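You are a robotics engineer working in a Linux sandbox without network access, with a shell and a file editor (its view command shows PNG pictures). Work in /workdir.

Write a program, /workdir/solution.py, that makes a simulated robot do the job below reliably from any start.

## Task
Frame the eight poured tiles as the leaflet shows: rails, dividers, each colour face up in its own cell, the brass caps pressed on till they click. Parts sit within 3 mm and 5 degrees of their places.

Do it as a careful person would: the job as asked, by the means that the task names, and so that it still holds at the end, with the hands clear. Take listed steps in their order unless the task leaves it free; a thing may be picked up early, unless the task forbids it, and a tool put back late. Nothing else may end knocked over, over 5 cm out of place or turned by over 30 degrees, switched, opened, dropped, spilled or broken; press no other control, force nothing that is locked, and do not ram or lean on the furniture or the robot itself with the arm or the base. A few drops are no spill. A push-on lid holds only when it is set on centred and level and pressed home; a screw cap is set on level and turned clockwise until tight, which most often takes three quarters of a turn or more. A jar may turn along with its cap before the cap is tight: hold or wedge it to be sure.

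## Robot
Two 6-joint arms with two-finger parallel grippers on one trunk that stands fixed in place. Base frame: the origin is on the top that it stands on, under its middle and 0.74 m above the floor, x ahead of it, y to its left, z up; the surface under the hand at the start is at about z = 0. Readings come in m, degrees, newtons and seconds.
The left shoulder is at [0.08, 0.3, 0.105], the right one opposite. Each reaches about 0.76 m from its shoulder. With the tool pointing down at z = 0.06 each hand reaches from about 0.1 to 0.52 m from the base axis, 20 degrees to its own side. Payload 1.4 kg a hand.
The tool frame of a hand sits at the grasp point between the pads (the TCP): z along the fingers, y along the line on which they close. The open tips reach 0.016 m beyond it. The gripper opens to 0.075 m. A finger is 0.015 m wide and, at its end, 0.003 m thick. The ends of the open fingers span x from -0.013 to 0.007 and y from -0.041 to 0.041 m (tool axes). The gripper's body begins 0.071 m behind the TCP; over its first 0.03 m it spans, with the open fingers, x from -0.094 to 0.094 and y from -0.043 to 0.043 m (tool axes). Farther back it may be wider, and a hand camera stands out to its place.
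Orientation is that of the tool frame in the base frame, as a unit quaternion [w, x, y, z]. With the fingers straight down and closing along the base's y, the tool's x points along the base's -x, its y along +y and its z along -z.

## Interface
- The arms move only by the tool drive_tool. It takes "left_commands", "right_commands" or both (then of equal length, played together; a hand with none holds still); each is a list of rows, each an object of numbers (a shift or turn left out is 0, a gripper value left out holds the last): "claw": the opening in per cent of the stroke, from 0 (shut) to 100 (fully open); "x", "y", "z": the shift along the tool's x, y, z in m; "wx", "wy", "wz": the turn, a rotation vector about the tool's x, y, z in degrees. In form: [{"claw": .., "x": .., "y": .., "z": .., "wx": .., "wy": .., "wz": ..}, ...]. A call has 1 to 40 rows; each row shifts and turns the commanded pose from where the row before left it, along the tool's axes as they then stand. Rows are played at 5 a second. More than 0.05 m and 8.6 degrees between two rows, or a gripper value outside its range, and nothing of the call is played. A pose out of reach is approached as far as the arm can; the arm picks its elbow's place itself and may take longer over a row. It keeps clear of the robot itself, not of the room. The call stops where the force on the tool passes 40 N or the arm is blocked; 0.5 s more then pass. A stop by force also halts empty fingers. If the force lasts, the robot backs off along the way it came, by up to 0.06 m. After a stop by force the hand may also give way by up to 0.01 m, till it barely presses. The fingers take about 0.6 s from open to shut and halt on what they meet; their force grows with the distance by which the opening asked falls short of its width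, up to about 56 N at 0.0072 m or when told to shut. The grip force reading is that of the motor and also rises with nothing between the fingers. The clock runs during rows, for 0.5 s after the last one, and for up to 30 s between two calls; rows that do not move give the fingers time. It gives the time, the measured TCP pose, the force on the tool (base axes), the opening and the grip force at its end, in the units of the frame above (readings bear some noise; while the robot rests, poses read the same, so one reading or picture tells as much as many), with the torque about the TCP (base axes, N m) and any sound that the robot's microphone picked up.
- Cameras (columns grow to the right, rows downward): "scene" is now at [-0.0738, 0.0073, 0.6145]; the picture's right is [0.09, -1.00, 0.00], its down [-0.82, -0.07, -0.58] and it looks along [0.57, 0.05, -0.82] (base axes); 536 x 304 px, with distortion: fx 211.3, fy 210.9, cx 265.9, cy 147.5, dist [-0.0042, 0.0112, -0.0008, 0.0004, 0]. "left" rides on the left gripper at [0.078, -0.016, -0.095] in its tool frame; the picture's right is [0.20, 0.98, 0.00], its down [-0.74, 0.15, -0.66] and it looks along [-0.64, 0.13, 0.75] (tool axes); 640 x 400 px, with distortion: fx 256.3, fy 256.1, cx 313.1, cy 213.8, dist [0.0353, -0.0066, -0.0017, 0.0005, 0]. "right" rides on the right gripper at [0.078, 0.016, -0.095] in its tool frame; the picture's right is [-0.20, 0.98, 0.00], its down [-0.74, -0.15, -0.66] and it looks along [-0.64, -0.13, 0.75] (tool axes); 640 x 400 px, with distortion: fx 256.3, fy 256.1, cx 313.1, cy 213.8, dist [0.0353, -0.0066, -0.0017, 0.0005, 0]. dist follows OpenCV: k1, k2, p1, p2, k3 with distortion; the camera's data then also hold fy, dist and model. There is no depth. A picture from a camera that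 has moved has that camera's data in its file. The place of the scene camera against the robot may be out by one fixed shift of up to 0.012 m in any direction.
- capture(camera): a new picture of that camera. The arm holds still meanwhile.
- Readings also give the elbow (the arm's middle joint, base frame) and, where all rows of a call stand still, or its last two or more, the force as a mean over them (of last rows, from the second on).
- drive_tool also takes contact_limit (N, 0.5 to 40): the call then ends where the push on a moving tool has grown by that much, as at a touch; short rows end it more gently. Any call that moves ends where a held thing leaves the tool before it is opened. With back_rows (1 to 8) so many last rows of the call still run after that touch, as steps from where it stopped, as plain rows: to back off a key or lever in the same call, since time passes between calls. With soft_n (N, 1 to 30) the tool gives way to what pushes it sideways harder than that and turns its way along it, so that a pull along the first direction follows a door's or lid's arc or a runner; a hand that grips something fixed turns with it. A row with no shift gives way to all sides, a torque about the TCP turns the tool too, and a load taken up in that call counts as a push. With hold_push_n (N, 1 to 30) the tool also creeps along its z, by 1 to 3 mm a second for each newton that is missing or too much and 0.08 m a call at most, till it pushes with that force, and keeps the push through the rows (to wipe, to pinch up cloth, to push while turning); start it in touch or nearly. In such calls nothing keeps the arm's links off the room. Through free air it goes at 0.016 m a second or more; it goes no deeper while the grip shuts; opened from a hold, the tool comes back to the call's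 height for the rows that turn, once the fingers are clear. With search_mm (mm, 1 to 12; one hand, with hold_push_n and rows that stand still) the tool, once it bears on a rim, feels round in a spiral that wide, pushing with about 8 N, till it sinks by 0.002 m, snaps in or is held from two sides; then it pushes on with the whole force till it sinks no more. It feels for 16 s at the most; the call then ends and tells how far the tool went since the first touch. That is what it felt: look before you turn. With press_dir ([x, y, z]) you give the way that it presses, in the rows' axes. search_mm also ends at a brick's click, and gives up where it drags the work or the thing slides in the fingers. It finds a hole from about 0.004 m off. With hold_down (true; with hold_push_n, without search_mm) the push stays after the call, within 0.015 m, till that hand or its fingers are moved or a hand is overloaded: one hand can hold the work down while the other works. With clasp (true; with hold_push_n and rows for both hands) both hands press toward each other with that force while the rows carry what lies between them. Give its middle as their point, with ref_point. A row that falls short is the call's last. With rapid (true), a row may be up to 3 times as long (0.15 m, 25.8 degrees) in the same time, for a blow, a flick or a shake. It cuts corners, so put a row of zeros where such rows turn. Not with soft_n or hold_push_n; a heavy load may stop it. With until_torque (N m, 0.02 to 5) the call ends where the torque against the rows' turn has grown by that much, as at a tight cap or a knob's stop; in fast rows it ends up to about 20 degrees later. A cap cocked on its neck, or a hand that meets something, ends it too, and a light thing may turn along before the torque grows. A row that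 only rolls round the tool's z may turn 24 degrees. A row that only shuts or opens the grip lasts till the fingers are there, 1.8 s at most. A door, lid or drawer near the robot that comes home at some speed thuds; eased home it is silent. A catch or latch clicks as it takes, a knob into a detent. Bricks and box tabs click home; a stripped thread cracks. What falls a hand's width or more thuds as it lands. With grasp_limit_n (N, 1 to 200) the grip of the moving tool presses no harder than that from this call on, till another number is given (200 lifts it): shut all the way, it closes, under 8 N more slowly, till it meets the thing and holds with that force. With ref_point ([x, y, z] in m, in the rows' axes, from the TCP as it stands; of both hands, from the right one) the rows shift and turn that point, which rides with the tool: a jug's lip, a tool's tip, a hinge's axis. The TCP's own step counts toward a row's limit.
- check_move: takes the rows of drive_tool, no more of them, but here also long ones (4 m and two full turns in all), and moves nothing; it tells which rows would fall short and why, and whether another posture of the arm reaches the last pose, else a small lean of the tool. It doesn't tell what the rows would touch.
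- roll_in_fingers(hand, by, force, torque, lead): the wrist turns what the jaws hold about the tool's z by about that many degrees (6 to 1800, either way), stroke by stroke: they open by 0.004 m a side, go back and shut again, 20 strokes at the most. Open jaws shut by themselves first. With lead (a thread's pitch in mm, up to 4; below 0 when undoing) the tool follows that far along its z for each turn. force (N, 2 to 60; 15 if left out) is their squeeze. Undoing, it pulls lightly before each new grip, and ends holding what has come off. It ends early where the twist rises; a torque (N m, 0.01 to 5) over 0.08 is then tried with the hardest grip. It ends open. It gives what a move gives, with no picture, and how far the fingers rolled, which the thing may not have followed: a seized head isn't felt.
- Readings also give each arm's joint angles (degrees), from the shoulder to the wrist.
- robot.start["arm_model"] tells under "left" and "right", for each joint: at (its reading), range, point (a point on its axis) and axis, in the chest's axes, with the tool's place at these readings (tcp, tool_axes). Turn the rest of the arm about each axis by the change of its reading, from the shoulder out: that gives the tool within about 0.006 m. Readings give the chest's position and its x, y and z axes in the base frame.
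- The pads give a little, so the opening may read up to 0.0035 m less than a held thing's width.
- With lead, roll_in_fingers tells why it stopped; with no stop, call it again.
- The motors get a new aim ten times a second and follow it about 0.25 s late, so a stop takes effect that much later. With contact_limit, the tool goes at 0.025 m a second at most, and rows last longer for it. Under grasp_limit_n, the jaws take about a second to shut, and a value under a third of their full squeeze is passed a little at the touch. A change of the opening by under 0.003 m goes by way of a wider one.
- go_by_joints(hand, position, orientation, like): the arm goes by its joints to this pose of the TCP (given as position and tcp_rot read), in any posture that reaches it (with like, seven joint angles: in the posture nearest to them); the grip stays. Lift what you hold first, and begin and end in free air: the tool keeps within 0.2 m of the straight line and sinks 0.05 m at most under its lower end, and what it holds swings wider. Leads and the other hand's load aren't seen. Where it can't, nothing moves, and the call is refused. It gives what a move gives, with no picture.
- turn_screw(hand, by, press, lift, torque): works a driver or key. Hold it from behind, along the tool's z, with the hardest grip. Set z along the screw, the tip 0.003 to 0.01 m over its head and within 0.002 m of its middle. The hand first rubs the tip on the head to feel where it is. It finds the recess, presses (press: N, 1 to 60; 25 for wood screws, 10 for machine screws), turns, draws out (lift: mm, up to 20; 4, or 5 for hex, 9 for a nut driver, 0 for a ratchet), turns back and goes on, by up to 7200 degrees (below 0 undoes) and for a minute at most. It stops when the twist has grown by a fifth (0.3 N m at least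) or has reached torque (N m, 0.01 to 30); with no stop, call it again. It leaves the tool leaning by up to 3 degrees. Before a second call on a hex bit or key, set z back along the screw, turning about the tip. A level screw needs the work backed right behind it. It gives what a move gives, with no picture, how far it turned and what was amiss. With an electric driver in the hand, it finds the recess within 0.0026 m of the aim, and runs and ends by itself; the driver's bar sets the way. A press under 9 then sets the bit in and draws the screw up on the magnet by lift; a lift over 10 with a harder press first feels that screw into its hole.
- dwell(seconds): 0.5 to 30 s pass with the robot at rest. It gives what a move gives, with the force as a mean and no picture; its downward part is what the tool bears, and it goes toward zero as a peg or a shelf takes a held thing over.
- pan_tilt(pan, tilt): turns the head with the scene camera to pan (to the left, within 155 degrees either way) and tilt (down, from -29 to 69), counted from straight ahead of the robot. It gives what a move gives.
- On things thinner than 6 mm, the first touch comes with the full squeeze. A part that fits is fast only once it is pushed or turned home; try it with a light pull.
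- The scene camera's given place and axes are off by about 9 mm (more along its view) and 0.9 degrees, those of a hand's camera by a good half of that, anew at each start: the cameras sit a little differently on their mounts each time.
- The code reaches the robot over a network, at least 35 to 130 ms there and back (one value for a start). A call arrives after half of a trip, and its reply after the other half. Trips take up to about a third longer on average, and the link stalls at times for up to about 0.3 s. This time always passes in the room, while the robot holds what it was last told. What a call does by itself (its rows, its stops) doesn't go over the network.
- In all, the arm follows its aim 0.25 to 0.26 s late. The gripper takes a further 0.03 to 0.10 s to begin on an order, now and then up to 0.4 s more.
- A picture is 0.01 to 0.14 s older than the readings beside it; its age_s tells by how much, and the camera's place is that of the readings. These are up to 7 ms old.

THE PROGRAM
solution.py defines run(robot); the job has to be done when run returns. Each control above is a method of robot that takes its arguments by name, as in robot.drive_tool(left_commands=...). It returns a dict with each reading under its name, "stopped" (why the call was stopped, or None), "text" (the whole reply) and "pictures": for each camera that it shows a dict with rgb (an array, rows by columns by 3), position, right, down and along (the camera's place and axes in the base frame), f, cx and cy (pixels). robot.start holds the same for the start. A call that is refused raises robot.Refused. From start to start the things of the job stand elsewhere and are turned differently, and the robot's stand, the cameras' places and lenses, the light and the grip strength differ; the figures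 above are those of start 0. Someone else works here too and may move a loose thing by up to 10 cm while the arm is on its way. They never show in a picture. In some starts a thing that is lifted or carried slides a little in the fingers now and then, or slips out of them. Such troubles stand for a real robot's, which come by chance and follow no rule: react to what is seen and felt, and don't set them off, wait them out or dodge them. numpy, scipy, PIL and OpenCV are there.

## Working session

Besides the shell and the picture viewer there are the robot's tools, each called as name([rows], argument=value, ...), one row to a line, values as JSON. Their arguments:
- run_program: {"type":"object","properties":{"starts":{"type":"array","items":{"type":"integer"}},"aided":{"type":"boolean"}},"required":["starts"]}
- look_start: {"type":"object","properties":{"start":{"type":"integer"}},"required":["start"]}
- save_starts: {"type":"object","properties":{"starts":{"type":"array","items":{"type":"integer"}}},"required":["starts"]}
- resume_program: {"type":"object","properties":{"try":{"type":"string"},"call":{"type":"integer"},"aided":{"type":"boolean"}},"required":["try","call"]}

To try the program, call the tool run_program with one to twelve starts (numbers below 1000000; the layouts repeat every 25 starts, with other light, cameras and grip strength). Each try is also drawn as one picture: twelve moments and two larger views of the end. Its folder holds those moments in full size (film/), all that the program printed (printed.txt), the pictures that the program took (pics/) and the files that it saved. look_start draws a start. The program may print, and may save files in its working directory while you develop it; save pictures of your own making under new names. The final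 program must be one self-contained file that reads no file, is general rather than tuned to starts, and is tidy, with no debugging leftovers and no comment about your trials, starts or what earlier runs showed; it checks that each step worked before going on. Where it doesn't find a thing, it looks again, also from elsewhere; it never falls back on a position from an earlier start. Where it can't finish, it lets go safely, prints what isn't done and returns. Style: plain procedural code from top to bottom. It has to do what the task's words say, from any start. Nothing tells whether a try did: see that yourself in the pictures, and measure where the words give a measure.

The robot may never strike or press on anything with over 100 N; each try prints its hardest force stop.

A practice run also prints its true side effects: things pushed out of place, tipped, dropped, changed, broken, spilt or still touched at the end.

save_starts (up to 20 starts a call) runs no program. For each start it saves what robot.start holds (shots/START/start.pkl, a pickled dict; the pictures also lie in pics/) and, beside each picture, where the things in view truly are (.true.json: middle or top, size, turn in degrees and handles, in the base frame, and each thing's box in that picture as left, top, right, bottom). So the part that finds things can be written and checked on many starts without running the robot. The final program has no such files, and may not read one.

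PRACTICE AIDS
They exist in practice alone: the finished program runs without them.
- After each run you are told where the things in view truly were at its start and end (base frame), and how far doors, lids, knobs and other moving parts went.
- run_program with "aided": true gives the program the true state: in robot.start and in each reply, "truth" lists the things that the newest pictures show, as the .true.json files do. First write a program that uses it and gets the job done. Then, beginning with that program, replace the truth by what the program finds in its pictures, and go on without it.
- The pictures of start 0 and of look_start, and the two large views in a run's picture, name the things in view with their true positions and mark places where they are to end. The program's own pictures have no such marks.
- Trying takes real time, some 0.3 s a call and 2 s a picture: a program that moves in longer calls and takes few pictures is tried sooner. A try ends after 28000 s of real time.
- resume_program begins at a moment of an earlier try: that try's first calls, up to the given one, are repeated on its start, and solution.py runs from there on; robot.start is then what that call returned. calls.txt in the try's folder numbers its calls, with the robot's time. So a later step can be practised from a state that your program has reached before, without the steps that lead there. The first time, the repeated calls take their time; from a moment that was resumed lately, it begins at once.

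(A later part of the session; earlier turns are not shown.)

```bash
cd /workdir; ls; wc -l src/*.py; cat src/p1_math.py src/p2_shapes.py
```

```text
__pycache__
a.txt
b.txt
build.py
cal1.py
cal2.py
cal3.py
cal4.py
cal5.py
cal6.py
cal7.py
crop.py
dev
exam_show.py
exam_test.py
lay.py
lg.sh
mont.py
pics
plan_test.py
runs
shots
show.py
solution.py
src
start0
t.py
t2.py
t3.py
t4.py
   200 src/p1_math.py
   296 src/p2_shapes.py
   316 src/p3_filter.py
   228 src/p4_find.py
   246 src/p5_move.py
   174 src/p6_survey.py
   200 src/p7_plan.py
   325 src/p8_skills.py
   120 src/p9_run.py
  2105 total
"""Frames eight poured tiles with a two-armed robot.

One Kalman filter holds the poses of all parts and the errors of both arms. Every picture corrects it by
fitting the edges of the known shapes. Parts are picked and set in the leaflet's order, and each step is
checked in a picture. Lengths are in metres unless they are multiplied by MM.
"""
import itertools

import cv2
import numpy as np
from scipy.spatial import ConvexHull
from scipy.spatial.transform import Rotation

MM = 0.001
DEG = np.pi / 180
HANDS = ("left", "right")
X, Y, Z = np.eye(3)
DOWN = np.diag([-1.0, 1.0, -1.0])


class Failed(Exception):
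    """A step did not work."""


# ---------------------------------------------------------------- poses (all take stacks as well)

def skew(v):
    return np.cross(np.eye(3), np.asarray(v, float)[..., None, :])


def turn(vector):
    """Rotation matrix of a rotation vector."""
    k = skew(vector)
    angle = np.linalg.norm(vector, axis=-1)[..., None, None]
    return np.eye(3) + np.sinc(angle / np.pi) * k + 0.5 * np.sinc(angle / (2 * np.pi)) ** 2 * k @ k


def turn_vector(matrix):
    return Rotation.from_matrix(matrix.reshape(-1, 3, 3)).as_rotvec().reshape(matrix.shape[:-1])


def pose(place=(0, 0, 0), axes=np.eye(3)):
    result = np.zeros(np.broadcast_shapes(np.shape(place)[:-1], axes.shape[:-2]) + (4, 4))
    result[..., :3, :3], result[..., :3, 3], result[..., 3, 3] = axes, place, 1
    return result


def flat_pose(x, y, z, yaw):
    return pose((x, y, z), turn(Z * yaw))


def yaw_of(frame):
    return np.arctan2(frame[..., 1, 0], frame[..., 0, 0])


def inverse(frame):
    axes = np.swapaxes(frame[..., :3, :3], -1, -2)
    return pose(-(axes @ frame[..., :3, 3:])[..., 0], axes)


def apply(frame, points):
    return points @ np.swapaxes(frame[..., :3, :3], -1, -2) + frame[..., None, :3, 3]


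def shifted(frame, shift):
    return pose(shift) @ frame


def step(six):
    """Pose of a small shift and rotation vector."""
    return pose(six[..., :3], turn(six[..., 3:]))


def gap(start, goal):
    """Shift and rotation vector from one pose to another, in the outer frame's axes."""
    spin = turn_vector(goal[..., :3, :3] @ np.swapaxes(start[..., :3, :3], -1, -2))
    return np.concatenate([goal[..., :3, 3] - start[..., :3, 3], spin], -1)


def moved(frame, six):
    return pose(frame[..., :3, 3] + six[..., :3], turn(six[..., 3:]) @ frame[..., :3, :3])


def carry_over(frame):
    """Matrix that takes a small step in a frame to the same step in the outer frame."""
    axes = frame[:3, :3]
    return np.block([[axes, skew(frame[:3, 3]) @ axes], [np.zeros((3, 3)), axes]])


def squared_up(axes):
    return Rotation.from_matrix(np.array(axes, float)).as_matrix()


def ramp(value, low, high):
    return np.clip((value - low) / (high - low), 0, 1)


def spread(shift, angle):
    """Six standard deviations from millimetres and degrees."""
    return np.r_[np.broadcast_to(shift, 3) * MM, np.broadcast_to(angle, 3) * DEG]


def is_near(one, other, shift, angle):
    """Whether two poses are within so many millimetres and degrees along each axis."""
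    return (np.abs(gap(one, other)) < spread(shift, angle)).all(-1)


# ---------------------------------------------------------------- arms

JOINTS = [0, 1, 3, 4, 5, 6]
LINK_MASSES = np.array([0.1, 1.4, 1.0, 0.45, 0.4, 0.7])
# An arm that is stretched farther reads its own friction as a large force.
LEAST_ELBOW = 30 * DEG
# An arm's errors: joint offsets, sag of four joints, the base, the tool, and a rest that varies with place.
REST_SPREAD = spread((0.8, 0.8, 1.0), 0.15)
ERROR_SPREAD = np.r_[[2.5 * DEG] * 6, [0.3 * DEG] * 4, spread((12, 12, 8), 1.0), spread(4, 1.0), REST_SPREAD]


def make_arm(start, hand):
    model = start["arm_model"][hand]
    chest = np.array(start["chest position"])
    axes = np.array(model["axis"])[JOINTS]
    return {
        "hand": hand,
        "at": np.radians(model["at"])[JOINTS],
        "range": np.radians(model["range"])[JOINTS],
        "points": np.array(model["point"])[JOINTS] + chest,
        "axes": axes / np.linalg.norm(axes, axis=1, keepdims=True),
        "tool": pose(model["tcp"] + chest, squared_up(np.transpose(model["tool_axes"]))),
        "errors": np.zeros(len(ERROR_SPREAD)),
        "awkward": [],
    }


def chain(arm, joints):
    """The tool's pose as read, and each joint's point and axis."""
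    turns = turn(arm["axes"] * (joints - arm["at"])[..., None])
    links = pose(arm["points"] - (turns @ arm["points"][..., None])[..., 0], turns)
    for i in range(1, 6):
        links[..., i, :, :] = links[..., i - 1, :, :] @ links[..., i, :, :]
    points = (links[..., :3, :3] @ arm["points"][..., None])[..., 0] + links[..., :3, 3]
    return links[..., 5, :, :] @ arm["tool"], points, (links[..., :3, :3] @ arm["axes"][..., None])[..., 0]


def jacobian(tool, points, axes):
    return np.swapaxes(np.concatenate([np.cross(axes, tool[..., None, :3, 3] - points), axes], -1), -1, -2)


def gravity_torques(tool, points, axes):
    middles = (points[..., 1:4, :] + points[..., 2:5, :]) / 2
    centres = np.concatenate([points[..., 1:2, :], middles, points[..., 5:, :],
                              apply(tool, np.array([[-0.043, 0, -0.09]]))], -2)
    moments = np.cumsum((centres * LINK_MASSES[:, None])[..., ::-1, :], -2)[..., ::-1, :]
    levers = moments - points * np.cumsum(LINK_MASSES[::-1])[::-1, None]
    return (np.cross(levers, -9.81 * Z) * axes).sum(-1)


def true_chain(arm, joints):
    """Like chain, but the tool is where the estimated errors put it."""
    errors = arm["errors"]
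    bent = joints + errors[:6]
    bent[..., 1:5] += errors[6:10] * gravity_torques(*chain(arm, joints))[..., 1:5]
    tool, points, axes = chain(arm, bent)
    base = step(errors[10:16])
    return moved(base @ tool @ step(errors[16:22]), errors[22:]), apply(base, points), axes @ base[:3, :3].T


def error_effects(arm, joints):
    """Step of the tool, in its own axes, for each of the arm's errors."""
    tool, points, axes = true_chain(arm, joints)
    local = carry_over(pose(axes=tool[:3, :3].T))
    swing = local @ jacobian(tool, points, axes)
    sag = (swing * gravity_torques(tool, points, axes))[:, 1:5]
    return np.hstack([swing, sag, carry_over(inverse(tool)), np.eye(6), local])


def first_guess(arm, goal):
    wrist = apply(goal, np.array([[-0.043, 0, -0.131]]))[..., 0, :] - arm["points"][0]
    bearing = np.arctan2(wrist[..., 1], wrist[..., 0])
    roll = (bearing - np.arctan2(-goal[..., 0, 1], goal[..., 1, 1]) + np.pi) % (2 * np.pi) - np.pi
    joints = np.zeros(bearing.shape + (6,)) + (0, 0.6, 1.2, 1.0, np.pi / 2, 0)
    joints[..., 0], joints[..., 5] = bearing * np.sign(arm["axes"][0, 2]), -roll
    return joints


def solve(arm, goal, guess=None, model=true_chain):
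    """Joint angles for a tool pose, and the angle that is left to the nearest limit (below 0: no way)."""
    joints = first_guess(arm, goal) if guess is None else np.zeros(goal.shape[:-2] + (6,)) + guess
    weights = np.array([1, 1, 1, 0.2, 0.2, 0.2])
    for _ in range(12):
        state = model(arm, joints)
        miss = gap(state[0], goal) * weights
        if np.abs(miss).max() < 2e-5:
            break
        slope = np.swapaxes(jacobian(*state), -1, -2) * weights
        change = np.linalg.solve(slope @ np.swapaxes(slope, -1, -2) + 1e-5 * np.eye(6), slope @ miss[..., None])
        joints = joints + change[..., 0] / np.maximum(1, 2 * np.abs(change).max(-2))
    room = np.minimum(joints - arm["range"][:, 0], arm["range"][:, 1] - joints).min(-1)
    room = np.minimum(room, (joints[..., 2] - LEAST_ELBOW) / 3)
    return joints, np.where(np.abs(miss).max(-1) < 5e-4, room, -1.0)


# ---------------------------------------------------------------- shapes (in millimetres)

# Colours as they look once the picture is scaled so that the table has its own colour.
TABLE = np.array([205.0, 180.0, 135.0])
COLOURS = {
    "grey": (120, 122, 121), "wood": (240, 220, 155), "peg": (190, 130, 72), "brown": (108, 82, 62),
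    "white": (250, 250, 238), "brass": (190, 140, 30), "bore": (85, 55, 10), "black": (45, 42, 38),
    "teal": (47, 170, 174), "gold": (238, 175, 62), "cream": (252, 242, 195), "green": (136, 212, 47),
    "blue": (70, 90, 182), "purple": (108, 58, 145), "pink": (255, 130, 178), "red": (212, 56, 53),
}
SIDE_LIGHT = np.array([0.55, 0.49, 0.42])
TILES = ("teal", "gold", "cream", "green", "blue", "purple", "pink", "red")
SIZES = {"nest": (182, 310, 11.4), "board": (160, 288, 8), "long rail": (288, 22, 12), "short rail": (160, 22, 12),
         "cap": (16, 16, 13), "long divider": (243, 12, 10), "short divider": (115, 12, 10)}
SIZES.update({colour: (50, 50, 20) for colour in TILES})
HALF = {kind: np.array(size) * MM / 2 for kind, size in SIZES.items()}
PARTS = list(SIZES)[2:]
# A part that has tumbled counts as a kind of its own, with a level frame: its name with one of these endings.
STANCES = ("", " on its side", " upside down")
BOARD_TOP = 13 * MM
TILE_BEVEL = 0.8
# Pixels by which light and blur may make a whole body look fatter or thinner.
GROWTH = 0.6


def solid(corners, colour, side_light=SIDE_LIGHT):
    """A convex solid with its faces, their colours, and sample points along its edges."""
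    corners = np.array(corners, float) * MM
    planes = ConvexHull(corners).equations
    planes = planes[np.unique(np.round(planes, 5) + 0.0, axis=0, return_index=True)[1]]
    lies_on = np.abs(corners @ planes[:, :3].T + planes[:, 3]) < 1e-7
    edges = []
    for i, j in itertools.combinations(range(len(corners)), 2):
        faces = planes[lies_on[i] & lies_on[j], :3]
        if len(faces) >= 2:
            span = corners[j] - corners[i]
            count = max(1, round(np.linalg.norm(span) / (1.5 * MM)))
            edges += [np.r_[corners[i] + span * (k + 0.5) / count, span / count, faces[0], faces[1]]
                      for k in range(count)]
    colours = np.where(planes[:, 2:3] > 0.5, 1.0, side_light) * COLOURS[colour]
    return {"corners": corners, "planes": planes, "edges": np.array(edges), "colour": colour, "colours": colours}


def block(colour, xs, ys, zs, side_light=SIDE_LIGHT):
    return solid(list(itertools.product(xs, ys, zs)), colour, side_light)


def turned(colour, x, y, rings):
    angles = np.arange(12) * np.pi / 6
    return solid([(x + 1.02 * r * np.cos(a), y + 1.02 * r * np.sin(a), z) for r, z in rings for a in angles], colour)


def finger(side, pad, shift=0.0):
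    """The solids of one finger, from its tip up, grown by pad."""
    rings = [[(x, side * (y + shift), z) for x in (7 + pad, back - pad) for y in (inner - pad, outer + pad)]
             for z, back, inner, outer in ((16 + pad, -5.5, 0.4, 3.1), (-10.2, -27.5, 1, 7.6),
                                           (-46.1, -61.9, 3.9, 22.5), (-62.6, -98.5, 5.4, 51))]
    return [solid(lower + upper, "black") for lower, upper in zip(rings, rings[1:])]


def upright(kind):
    return kind.removesuffix(STANCES[1]).removesuffix(STANCES[2])


def is_bar(kind):
    return upright(kind).endswith(("rail", "divider"))


def tipped(kind, angle):
    """The turn by which a part goes from one stance toward the next."""
    return turn((X if is_bar(kind) else Y) * angle * DEG)


def make_shapes():
    rounded = [np.multiply(signs, np.array([25, 25, 10]) - TILE_BEVEL * (1 - axis))
               for signs in itertools.product((-1, 1), repeat=3) for axis in (X, Y, Z)]
    shapes = {colour: [solid(rounded, colour)] for colour in TILES}
    walls = [((-90.9, -80.7), (-155.1, 155.1)), ((80.7, 90.9), (30, 155.1)), ((80.7, 90.9), (-155.1, -30)),
             ((-80.7, 80.7), (144.7, 155.1)), ((-80.7, 80.7), (-155.1, -144.7))]
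    shapes["nest"] = [block("grey", xs, ys, (-5.7, 5.7)) for xs, ys in walls]
    shapes["nest"] += [block("black", (-80.7, 80.7), (-144.7, 144.7), (-5.7, -0.7)),
                       block("grey", (80.7, 90.9), (-30, 30), (-5.7, -0.7))]
    shapes["board"] = [block("wood", (-80, 80), (-144, 144), (-4, 4), 0.45 * SIDE_LIGHT),
                       block("brass", (80, 103), (-12, 12), (-4, -2))]
    shapes["board"] += [turned("peg", x, y, ((3.9, 4), (3.9, 22.5), (3, 24))) for x in (-69, 69) for y in (-133, 133)]
    shapes["long rail"] = [block("brown", (-144, 144), (-11, 11), (-6, 0)),
                           block("brown", (-121.5, 121.5), (-11, 11), (0, 6))]
    shapes["short rail"] = [block("brown", (-57.5, 57.5), (-11, 11), (-6, 0)),
                            block("brown", (-80, 80), (-11, 11), (0, 6))]
    shapes["long divider"] = [block("white", (-121.5, 121.5), (-6, 6), (-5, 0))]
    shapes["long divider"] += [block("white", (x - 25.5, x + 25.5), (-6, 6), (0, 5)) for x in (-96, -32, 32, 96)]
    shapes["short divider"] = [block("white", (-57.5, 57.5), (-6, 6), (0, 5))]
    shapes["short divider"] += [block("white", (x - 25.5, x + 25.5), (-6, 6), (-5, 0)) for x in (-32, 32)]
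    shapes["cap"] = [turned("brass", 0, 0, ((8, -6.5), (8, 2.5), (6, 5.3), (2.5, 6.5))),
                     turned("bore", 0, 0, ((4.3, -6.55), (4.3, -6.45)))]
    for kind, quarters in itertools.product(PARTS, (1, 2)):
        name, axes = kind + STANCES[quarters], tipped(kind, 90 * quarters)
        shapes[name] = [solid(part["corners"] @ axes.T / MM, part["colour"]) for part in shapes[kind]]
        HALF[name] = np.abs(axes @ HALF[kind])
    return shapes


SHAPES = make_shapes()
FINGER_MASKS = {side: finger(side, 0.8) for side in (-1, 1)}
PALM_MASK = [block("black", (-95, 9), (-90, 90), (-100, -64.5))]


# ---------------------------------------------------------------- pictures

def to_pixels(view, rays):
    k1, k2, p1, p2, k3 = view["dist"]
    x, y = rays[..., 0], rays[..., 1]
    square = np.minimum(x * x + y * y, 4)
    scale = 1 + square * (k1 + square * (k2 + square * k3))
    return np.stack([view["f"] * (x * scale + 2 * p1 * x * y + p2 * (square + 2 * x * x)) + view["cx"],
                     view["fy"] * (y * scale + p1 * (square + 2 * y * y) + 2 * p2 * x * y) + view["cy"]], -1)


def to_rays(view, pixels):
    lens = np.array([[view["f"], 0, view["cx"]], [0, view["fy"], view["cy"]], [0, 0, 1]])
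    return cv2.undistortPoints(np.array(pixels, float).reshape(-1, 1, 2), lens, np.array(view["dist"])).reshape(-1, 2)


def project(view, points):
    """Pixels of points in the camera's frame; those behind it land far outside the picture."""
    depth = points[..., 2:]
    return np.where(depth > 0.01, to_pixels(view, points[..., :2] / np.maximum(depth, 0.01)), -1e4)


def sample(image, pixels, outside=cv2.BORDER_CONSTANT):
    pixels = pixels.astype(np.float32)
    return cv2.remap(image, pixels[..., 0], pixels[..., 1], cv2.INTER_LINEAR, borderMode=outside)


def cast(rays, bodies):
    """Depth, colour and body number along camera rays.

    A body is (solids, pose in the camera, use). Its use is true if its edges are to be matched, False if it is
    only background, and None if it masks the picture.
    """
    rays = np.c_[rays, np.ones(len(rays))].astype(np.float32)
    depth, colour, owner = np.full(len(rays), 9.0), np.tile(TABLE, (len(rays), 1)), np.full(len(rays), -1)
    for number, (solids, frame, _) in enumerate(bodies):
        for part in solids:
            corners = apply(frame, part["corners"])
            if corners[:, 2].min() > 0.01:
                flat = corners[:, :2] / corners[:, 2:]
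                (left, top), (right, bottom) = flat.min(0), flat.max(0)
                near = np.flatnonzero((rays[:, 0] > left) & (rays[:, 0] < right)
                                      & (rays[:, 1] > top) & (rays[:, 1] < bottom))
            else:
                near = np.arange(len(rays) * (corners[:, 2].max() > 0.01))
            normals = part["planes"][:, :3] @ frame[:3, :3].T
            heights = part["planes"][:, 3] - normals @ frame[:3, 3]
            front = heights > 0
            if not len(near) or not front.any():
                continue
            nearness = (normals / -heights[:, None]).astype(np.float32) @ rays[near].T
            face, entry = nearness[front].argmin(0), nearness[front].min(0)
            hit = entry > np.maximum(nearness[~front].max(0), 1 / depth[near])
            depth[near[hit]], owner[near[hit]] = 1 / entry[hit], number
            colour[near[hit]] = part["colours"][front][face[hit]]
    return depth, colour, owner


def edge_samples(view, bodies, spacing):
    """Visible points on the bodies' edges: place in the camera's frame, normal in the picture, body number."""
    height, width = view["image"].shape[:2]
    found = [np.zeros((0, 6))]
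    for number, (solids, frame, use) in enumerate(bodies):
        if not use:
            continue
        edges = np.vstack([part["edges"] for part in solids])
        points, spans = apply(frame, edges[:, :3]), edges[:, 3:6] @ frame[:3, :3].T
        eye = inverse(frame)[:3, 3] - edges[:, :3]
        first, second = (eye * edges[:, 6:9]).sum(1) > 0, (eye * edges[:, 9:]).sum(1) > 0
        depth = np.maximum(points[:, 2:], 0.01)
        along = (spans[:, :2] - points[:, :2] / depth * spans[:, 2:]) / depth
        length = np.linalg.norm(along, axis=1) + 1e-12
        pixels = project(view, points)
        keep = (first != second) | first & ((edges[:, 6:9] * edges[:, 9:]).sum(1) < 0.75)
        keep &= (points[:, 2] > 0.03) & (pixels > 3).all(1) & (pixels < (width - 4, height - 4)).all(1)
        keep &= np.arange(len(edges)) * 0.618034 % 1 < length * view["f"] / spacing
        found.append(np.c_[points, -along[:, 1] / length, along[:, 0] / length, np.full(len(edges), number)][keep])
    found = np.vstack(found)
    return found[cast(found[:, :2] / found[:, 2:3], bodies)[0] > found[:, 2] - 0.4 * MM]


def match_edges(view, bodies, reach, scale):
    """Edge samples (with the way out of their body), how many pixels off each is found, and how alike it looks.

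    The hand's shadow changes colours, so close to it a lone edge may also match any sharp edge, as second best.
    """
    samples = edge_samples(view, bodies, (3 if view["camera"] == "scene" else 5) * scale)
    rays, normals = samples[:, :2] / samples[:, 2:3], samples[:, 3:5] * scale / view["f"]
    half, span = 5, int(np.ceil(reach / scale)) + 1
    across = np.arange(-half, half)[:, None] + 0.5
    _, colours, owners = cast((rays[:, None] + across * normals[:, None]).reshape(-1, 2), bodies)
    steps = np.diff(colours.reshape(-1, 2 * half, 3), axis=1)
    masks, owners = np.array([use is None for _, _, use in bodies] + [False]), owners.reshape(-1, 2 * half)
    samples = np.c_[samples, (owners[:, [0, -1]] == samples[:, 5:]) @ (1, -1)]
    heights = np.linalg.norm(steps, axis=2)
    lone = ((heights[:, 1:-1] > 20).sum(1) == 1) & (samples[:, 2] < 0.2)
    keep = (heights[:, half - 1] > 20) & ~masks[owners].any(1)
    if not keep.any():
        return samples[keep], np.zeros(0), np.zeros(0)
    samples, rays, normals = samples[keep], rays[keep], normals[keep]
    taps = np.arange(1 - half, half)
    blur = np.exp(-0.5 * ((taps[:, None] - taps) / 1.1) ** 2) / (1.1 * 2.5066)
    wanted, plain, window = blur @ steps[keep], blur[half - 1], np.exp(-0.5 * (taps / 3) ** 2)

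    image = view["image"] if scale == 1 else cv2.GaussianBlur(view["image"], (0, 0), 0.6 * scale)
    lines = rays[:, None] + (np.arange(-half - span, half + span)[:, None] + 0.5) * normals[:, None]
    sideways = (normals[:, ::-1] * (-1.2, 1.2))[:, None]
    profile = sum(sample(image, to_pixels(view, lines + k * sideways), cv2.BORDER_REPLICATE) for k in (-1, 0, 1)) / 3
    seen = np.lib.stride_tricks.sliding_window_view(np.diff(profile, axis=1), len(taps), axis=1)
    seen_power = np.einsum("nsci,i->ns", seen * seen, window) + 1e-3
    wanted_power, plain_power = np.einsum("nic,i->n", wanted * wanted, window)[:, None], plain ** 2 @ window
    cross, sharp = np.einsum("nsci,nic->ns", seen, wanted * window[:, None]), np.linalg.norm(seen @ (plain * window), axis=2)
    likeness = np.hstack([
        cross / (2 * np.sqrt(seen_power * wanted_power)) + cross / (seen_power + wanted_power),
        0.75 * sharp / np.sqrt(seen_power * plain_power) * ramp(sharp / plain_power, 6, 22) * lone[keep, None]])
    cross, offsets = np.hstack([cross, sharp]), np.tile(np.arange(-span, span + 1), 2)
    peaks = (cross >= np.roll(cross, 1, 1)) & (cross >= np.roll(cross, -1, 1)) & (np.abs(offsets) < span)
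    likeness = np.where(peaks, likeness, -1)
    best, rows = (likeness - 0.15 * (offsets / span) ** 2).argmax(1), np.arange(len(samples))
    before, peak, after = cross[rows, best - 1], cross[rows, best], cross[rows, best + 1]
    fraction = np.clip(0.5 * (before - after) / np.minimum(before - 2 * peak + after, -1e-6), -0.5, 0.5)
    return samples, (offsets[best] + fraction) * scale, likeness[rows, best]


def edge_slopes(view, samples, frame):
    """Pixels that each sample moves for a small step of its body in the body's own axes."""
    rays = samples[:, :2] / samples[:, 2:3]
    slopes = np.c_[samples[:, 3:5], -(samples[:, 3:5] * rays).sum(1)] * view["f"] / samples[:, 2:3] @ frame[:3, :3]
    return np.c_[slopes, np.cross(apply(inverse(frame), samples[:, :3]), slopes)]


def weigh(samples, slopes, likeness, misses, scale):
    """Weighted slopes for a fit that lets each body grow or shrink a little."""
    weights = np.clip((likeness - 0.35) / 0.4, 0, 1) / (1.5 * scale * (1 + misses ** 2)) ** 2
    growth = (samples[:, 5] == np.unique(samples[:, 5])[:, None]) * samples[:, 6]
    weighted = slopes.T * weights
    return weighted - weighted @ growth.T / (growth ** 2 @ weights + GROWTH ** -2) @ (growth * weights)


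def given_pose(picture):
    return pose(picture["position"], squared_up(np.transpose([picture["right"], picture["down"], picture["along"]])))


def tolerances(view, samples):
    """Pixels by which each edge sample may be off and still agree."""
    return 1 + 0.4 * MM * view["f"] / samples[:, 2]


def fit_alone(scenes, solids, frame, doubt, stages):
    """Fits one body with the cameras fixed. Gives its pose, its edge samples and the share of them that agree.

    A scene is a view, the pose in its camera of the space that the body is in, and the other bodies in the view.
    """
    firmness, offset = np.linalg.inv(doubt), np.zeros(6)
    for reach, scale in stages:
        matches = []
        for view, outer, others in scenes:
            own = outer @ frame @ step(offset)
            bodies = [(solids, own, True)] + [(shape, place, use and False) for shape, place, use in others]
            samples, misses, likeness = match_edges(view, bodies, reach, scale)
            matches.append((samples, misses, likeness, edge_slopes(view, samples, own), tolerances(view, samples)))
        samples, misses, likeness, slopes, sizes = map(np.concatenate, zip(*matches))
        change = np.zeros(6)
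        for width in np.geomspace(reach, 0.5 * scale + 0.1 * reach, 8):
            weighted = weigh(samples, slopes, likeness, (misses - slopes @ change) / (width * sizes), scale)
            change = np.linalg.solve(weighted @ slopes + firmness, weighted @ misses - firmness @ offset)
        offset = offset + change
    agree = (likeness > 0.45) & (np.abs(misses - slopes @ change) < sizes)
    return frame @ step(offset), len(agree), agree.sum() / max(len(agree), 1)


def find_mount(view, nominal, opening):
    """The camera's pose in the tool's frame, from the outline of the open fingers; None if they are not seen."""
    tips = [part for side in (-1, 1) for part in finger(side, 0, opening / MM / 2)[:2]]
    outline = np.zeros(view["image"].shape[:2], np.uint8)
    for part in tips:
        pixels = project(view, apply(inverse(nominal), part["corners"]))
        cv2.fillConvexPoly(outline, cv2.convexHull(pixels.astype(np.int32)), 1)
    dark = (view["image"].max(2) < 85) & (np.ptp(view["image"], axis=2) < 30)
    overlap = cv2.matchTemplate(dark[110:290, 130:500].astype(np.float32) - 0.5,
                                outline[150:250, 170:460].astype(np.float32) - 0.5, cv2.TM_CCORR)
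    row, column = np.unravel_index(overlap.argmax(), overlap.shape)
    tool = shifted(inverse(nominal), np.array([column - 40, row - 40, 0]) * 0.12 / view["f"])
    for stages in (((16, 2), (10, 2)), ((6, 1), (3, 1), (2, 1))):
        palm = PALM_MASK, tool @ pose(Z * 0.0195), None
        tool, count, share = fit_alone([(view, np.eye(4), [palm])], tips, tool, np.diag(spread(8, 0.3) ** 2), stages)
    return inverse(tool) if count > 30 and share > 0.7 else None
```

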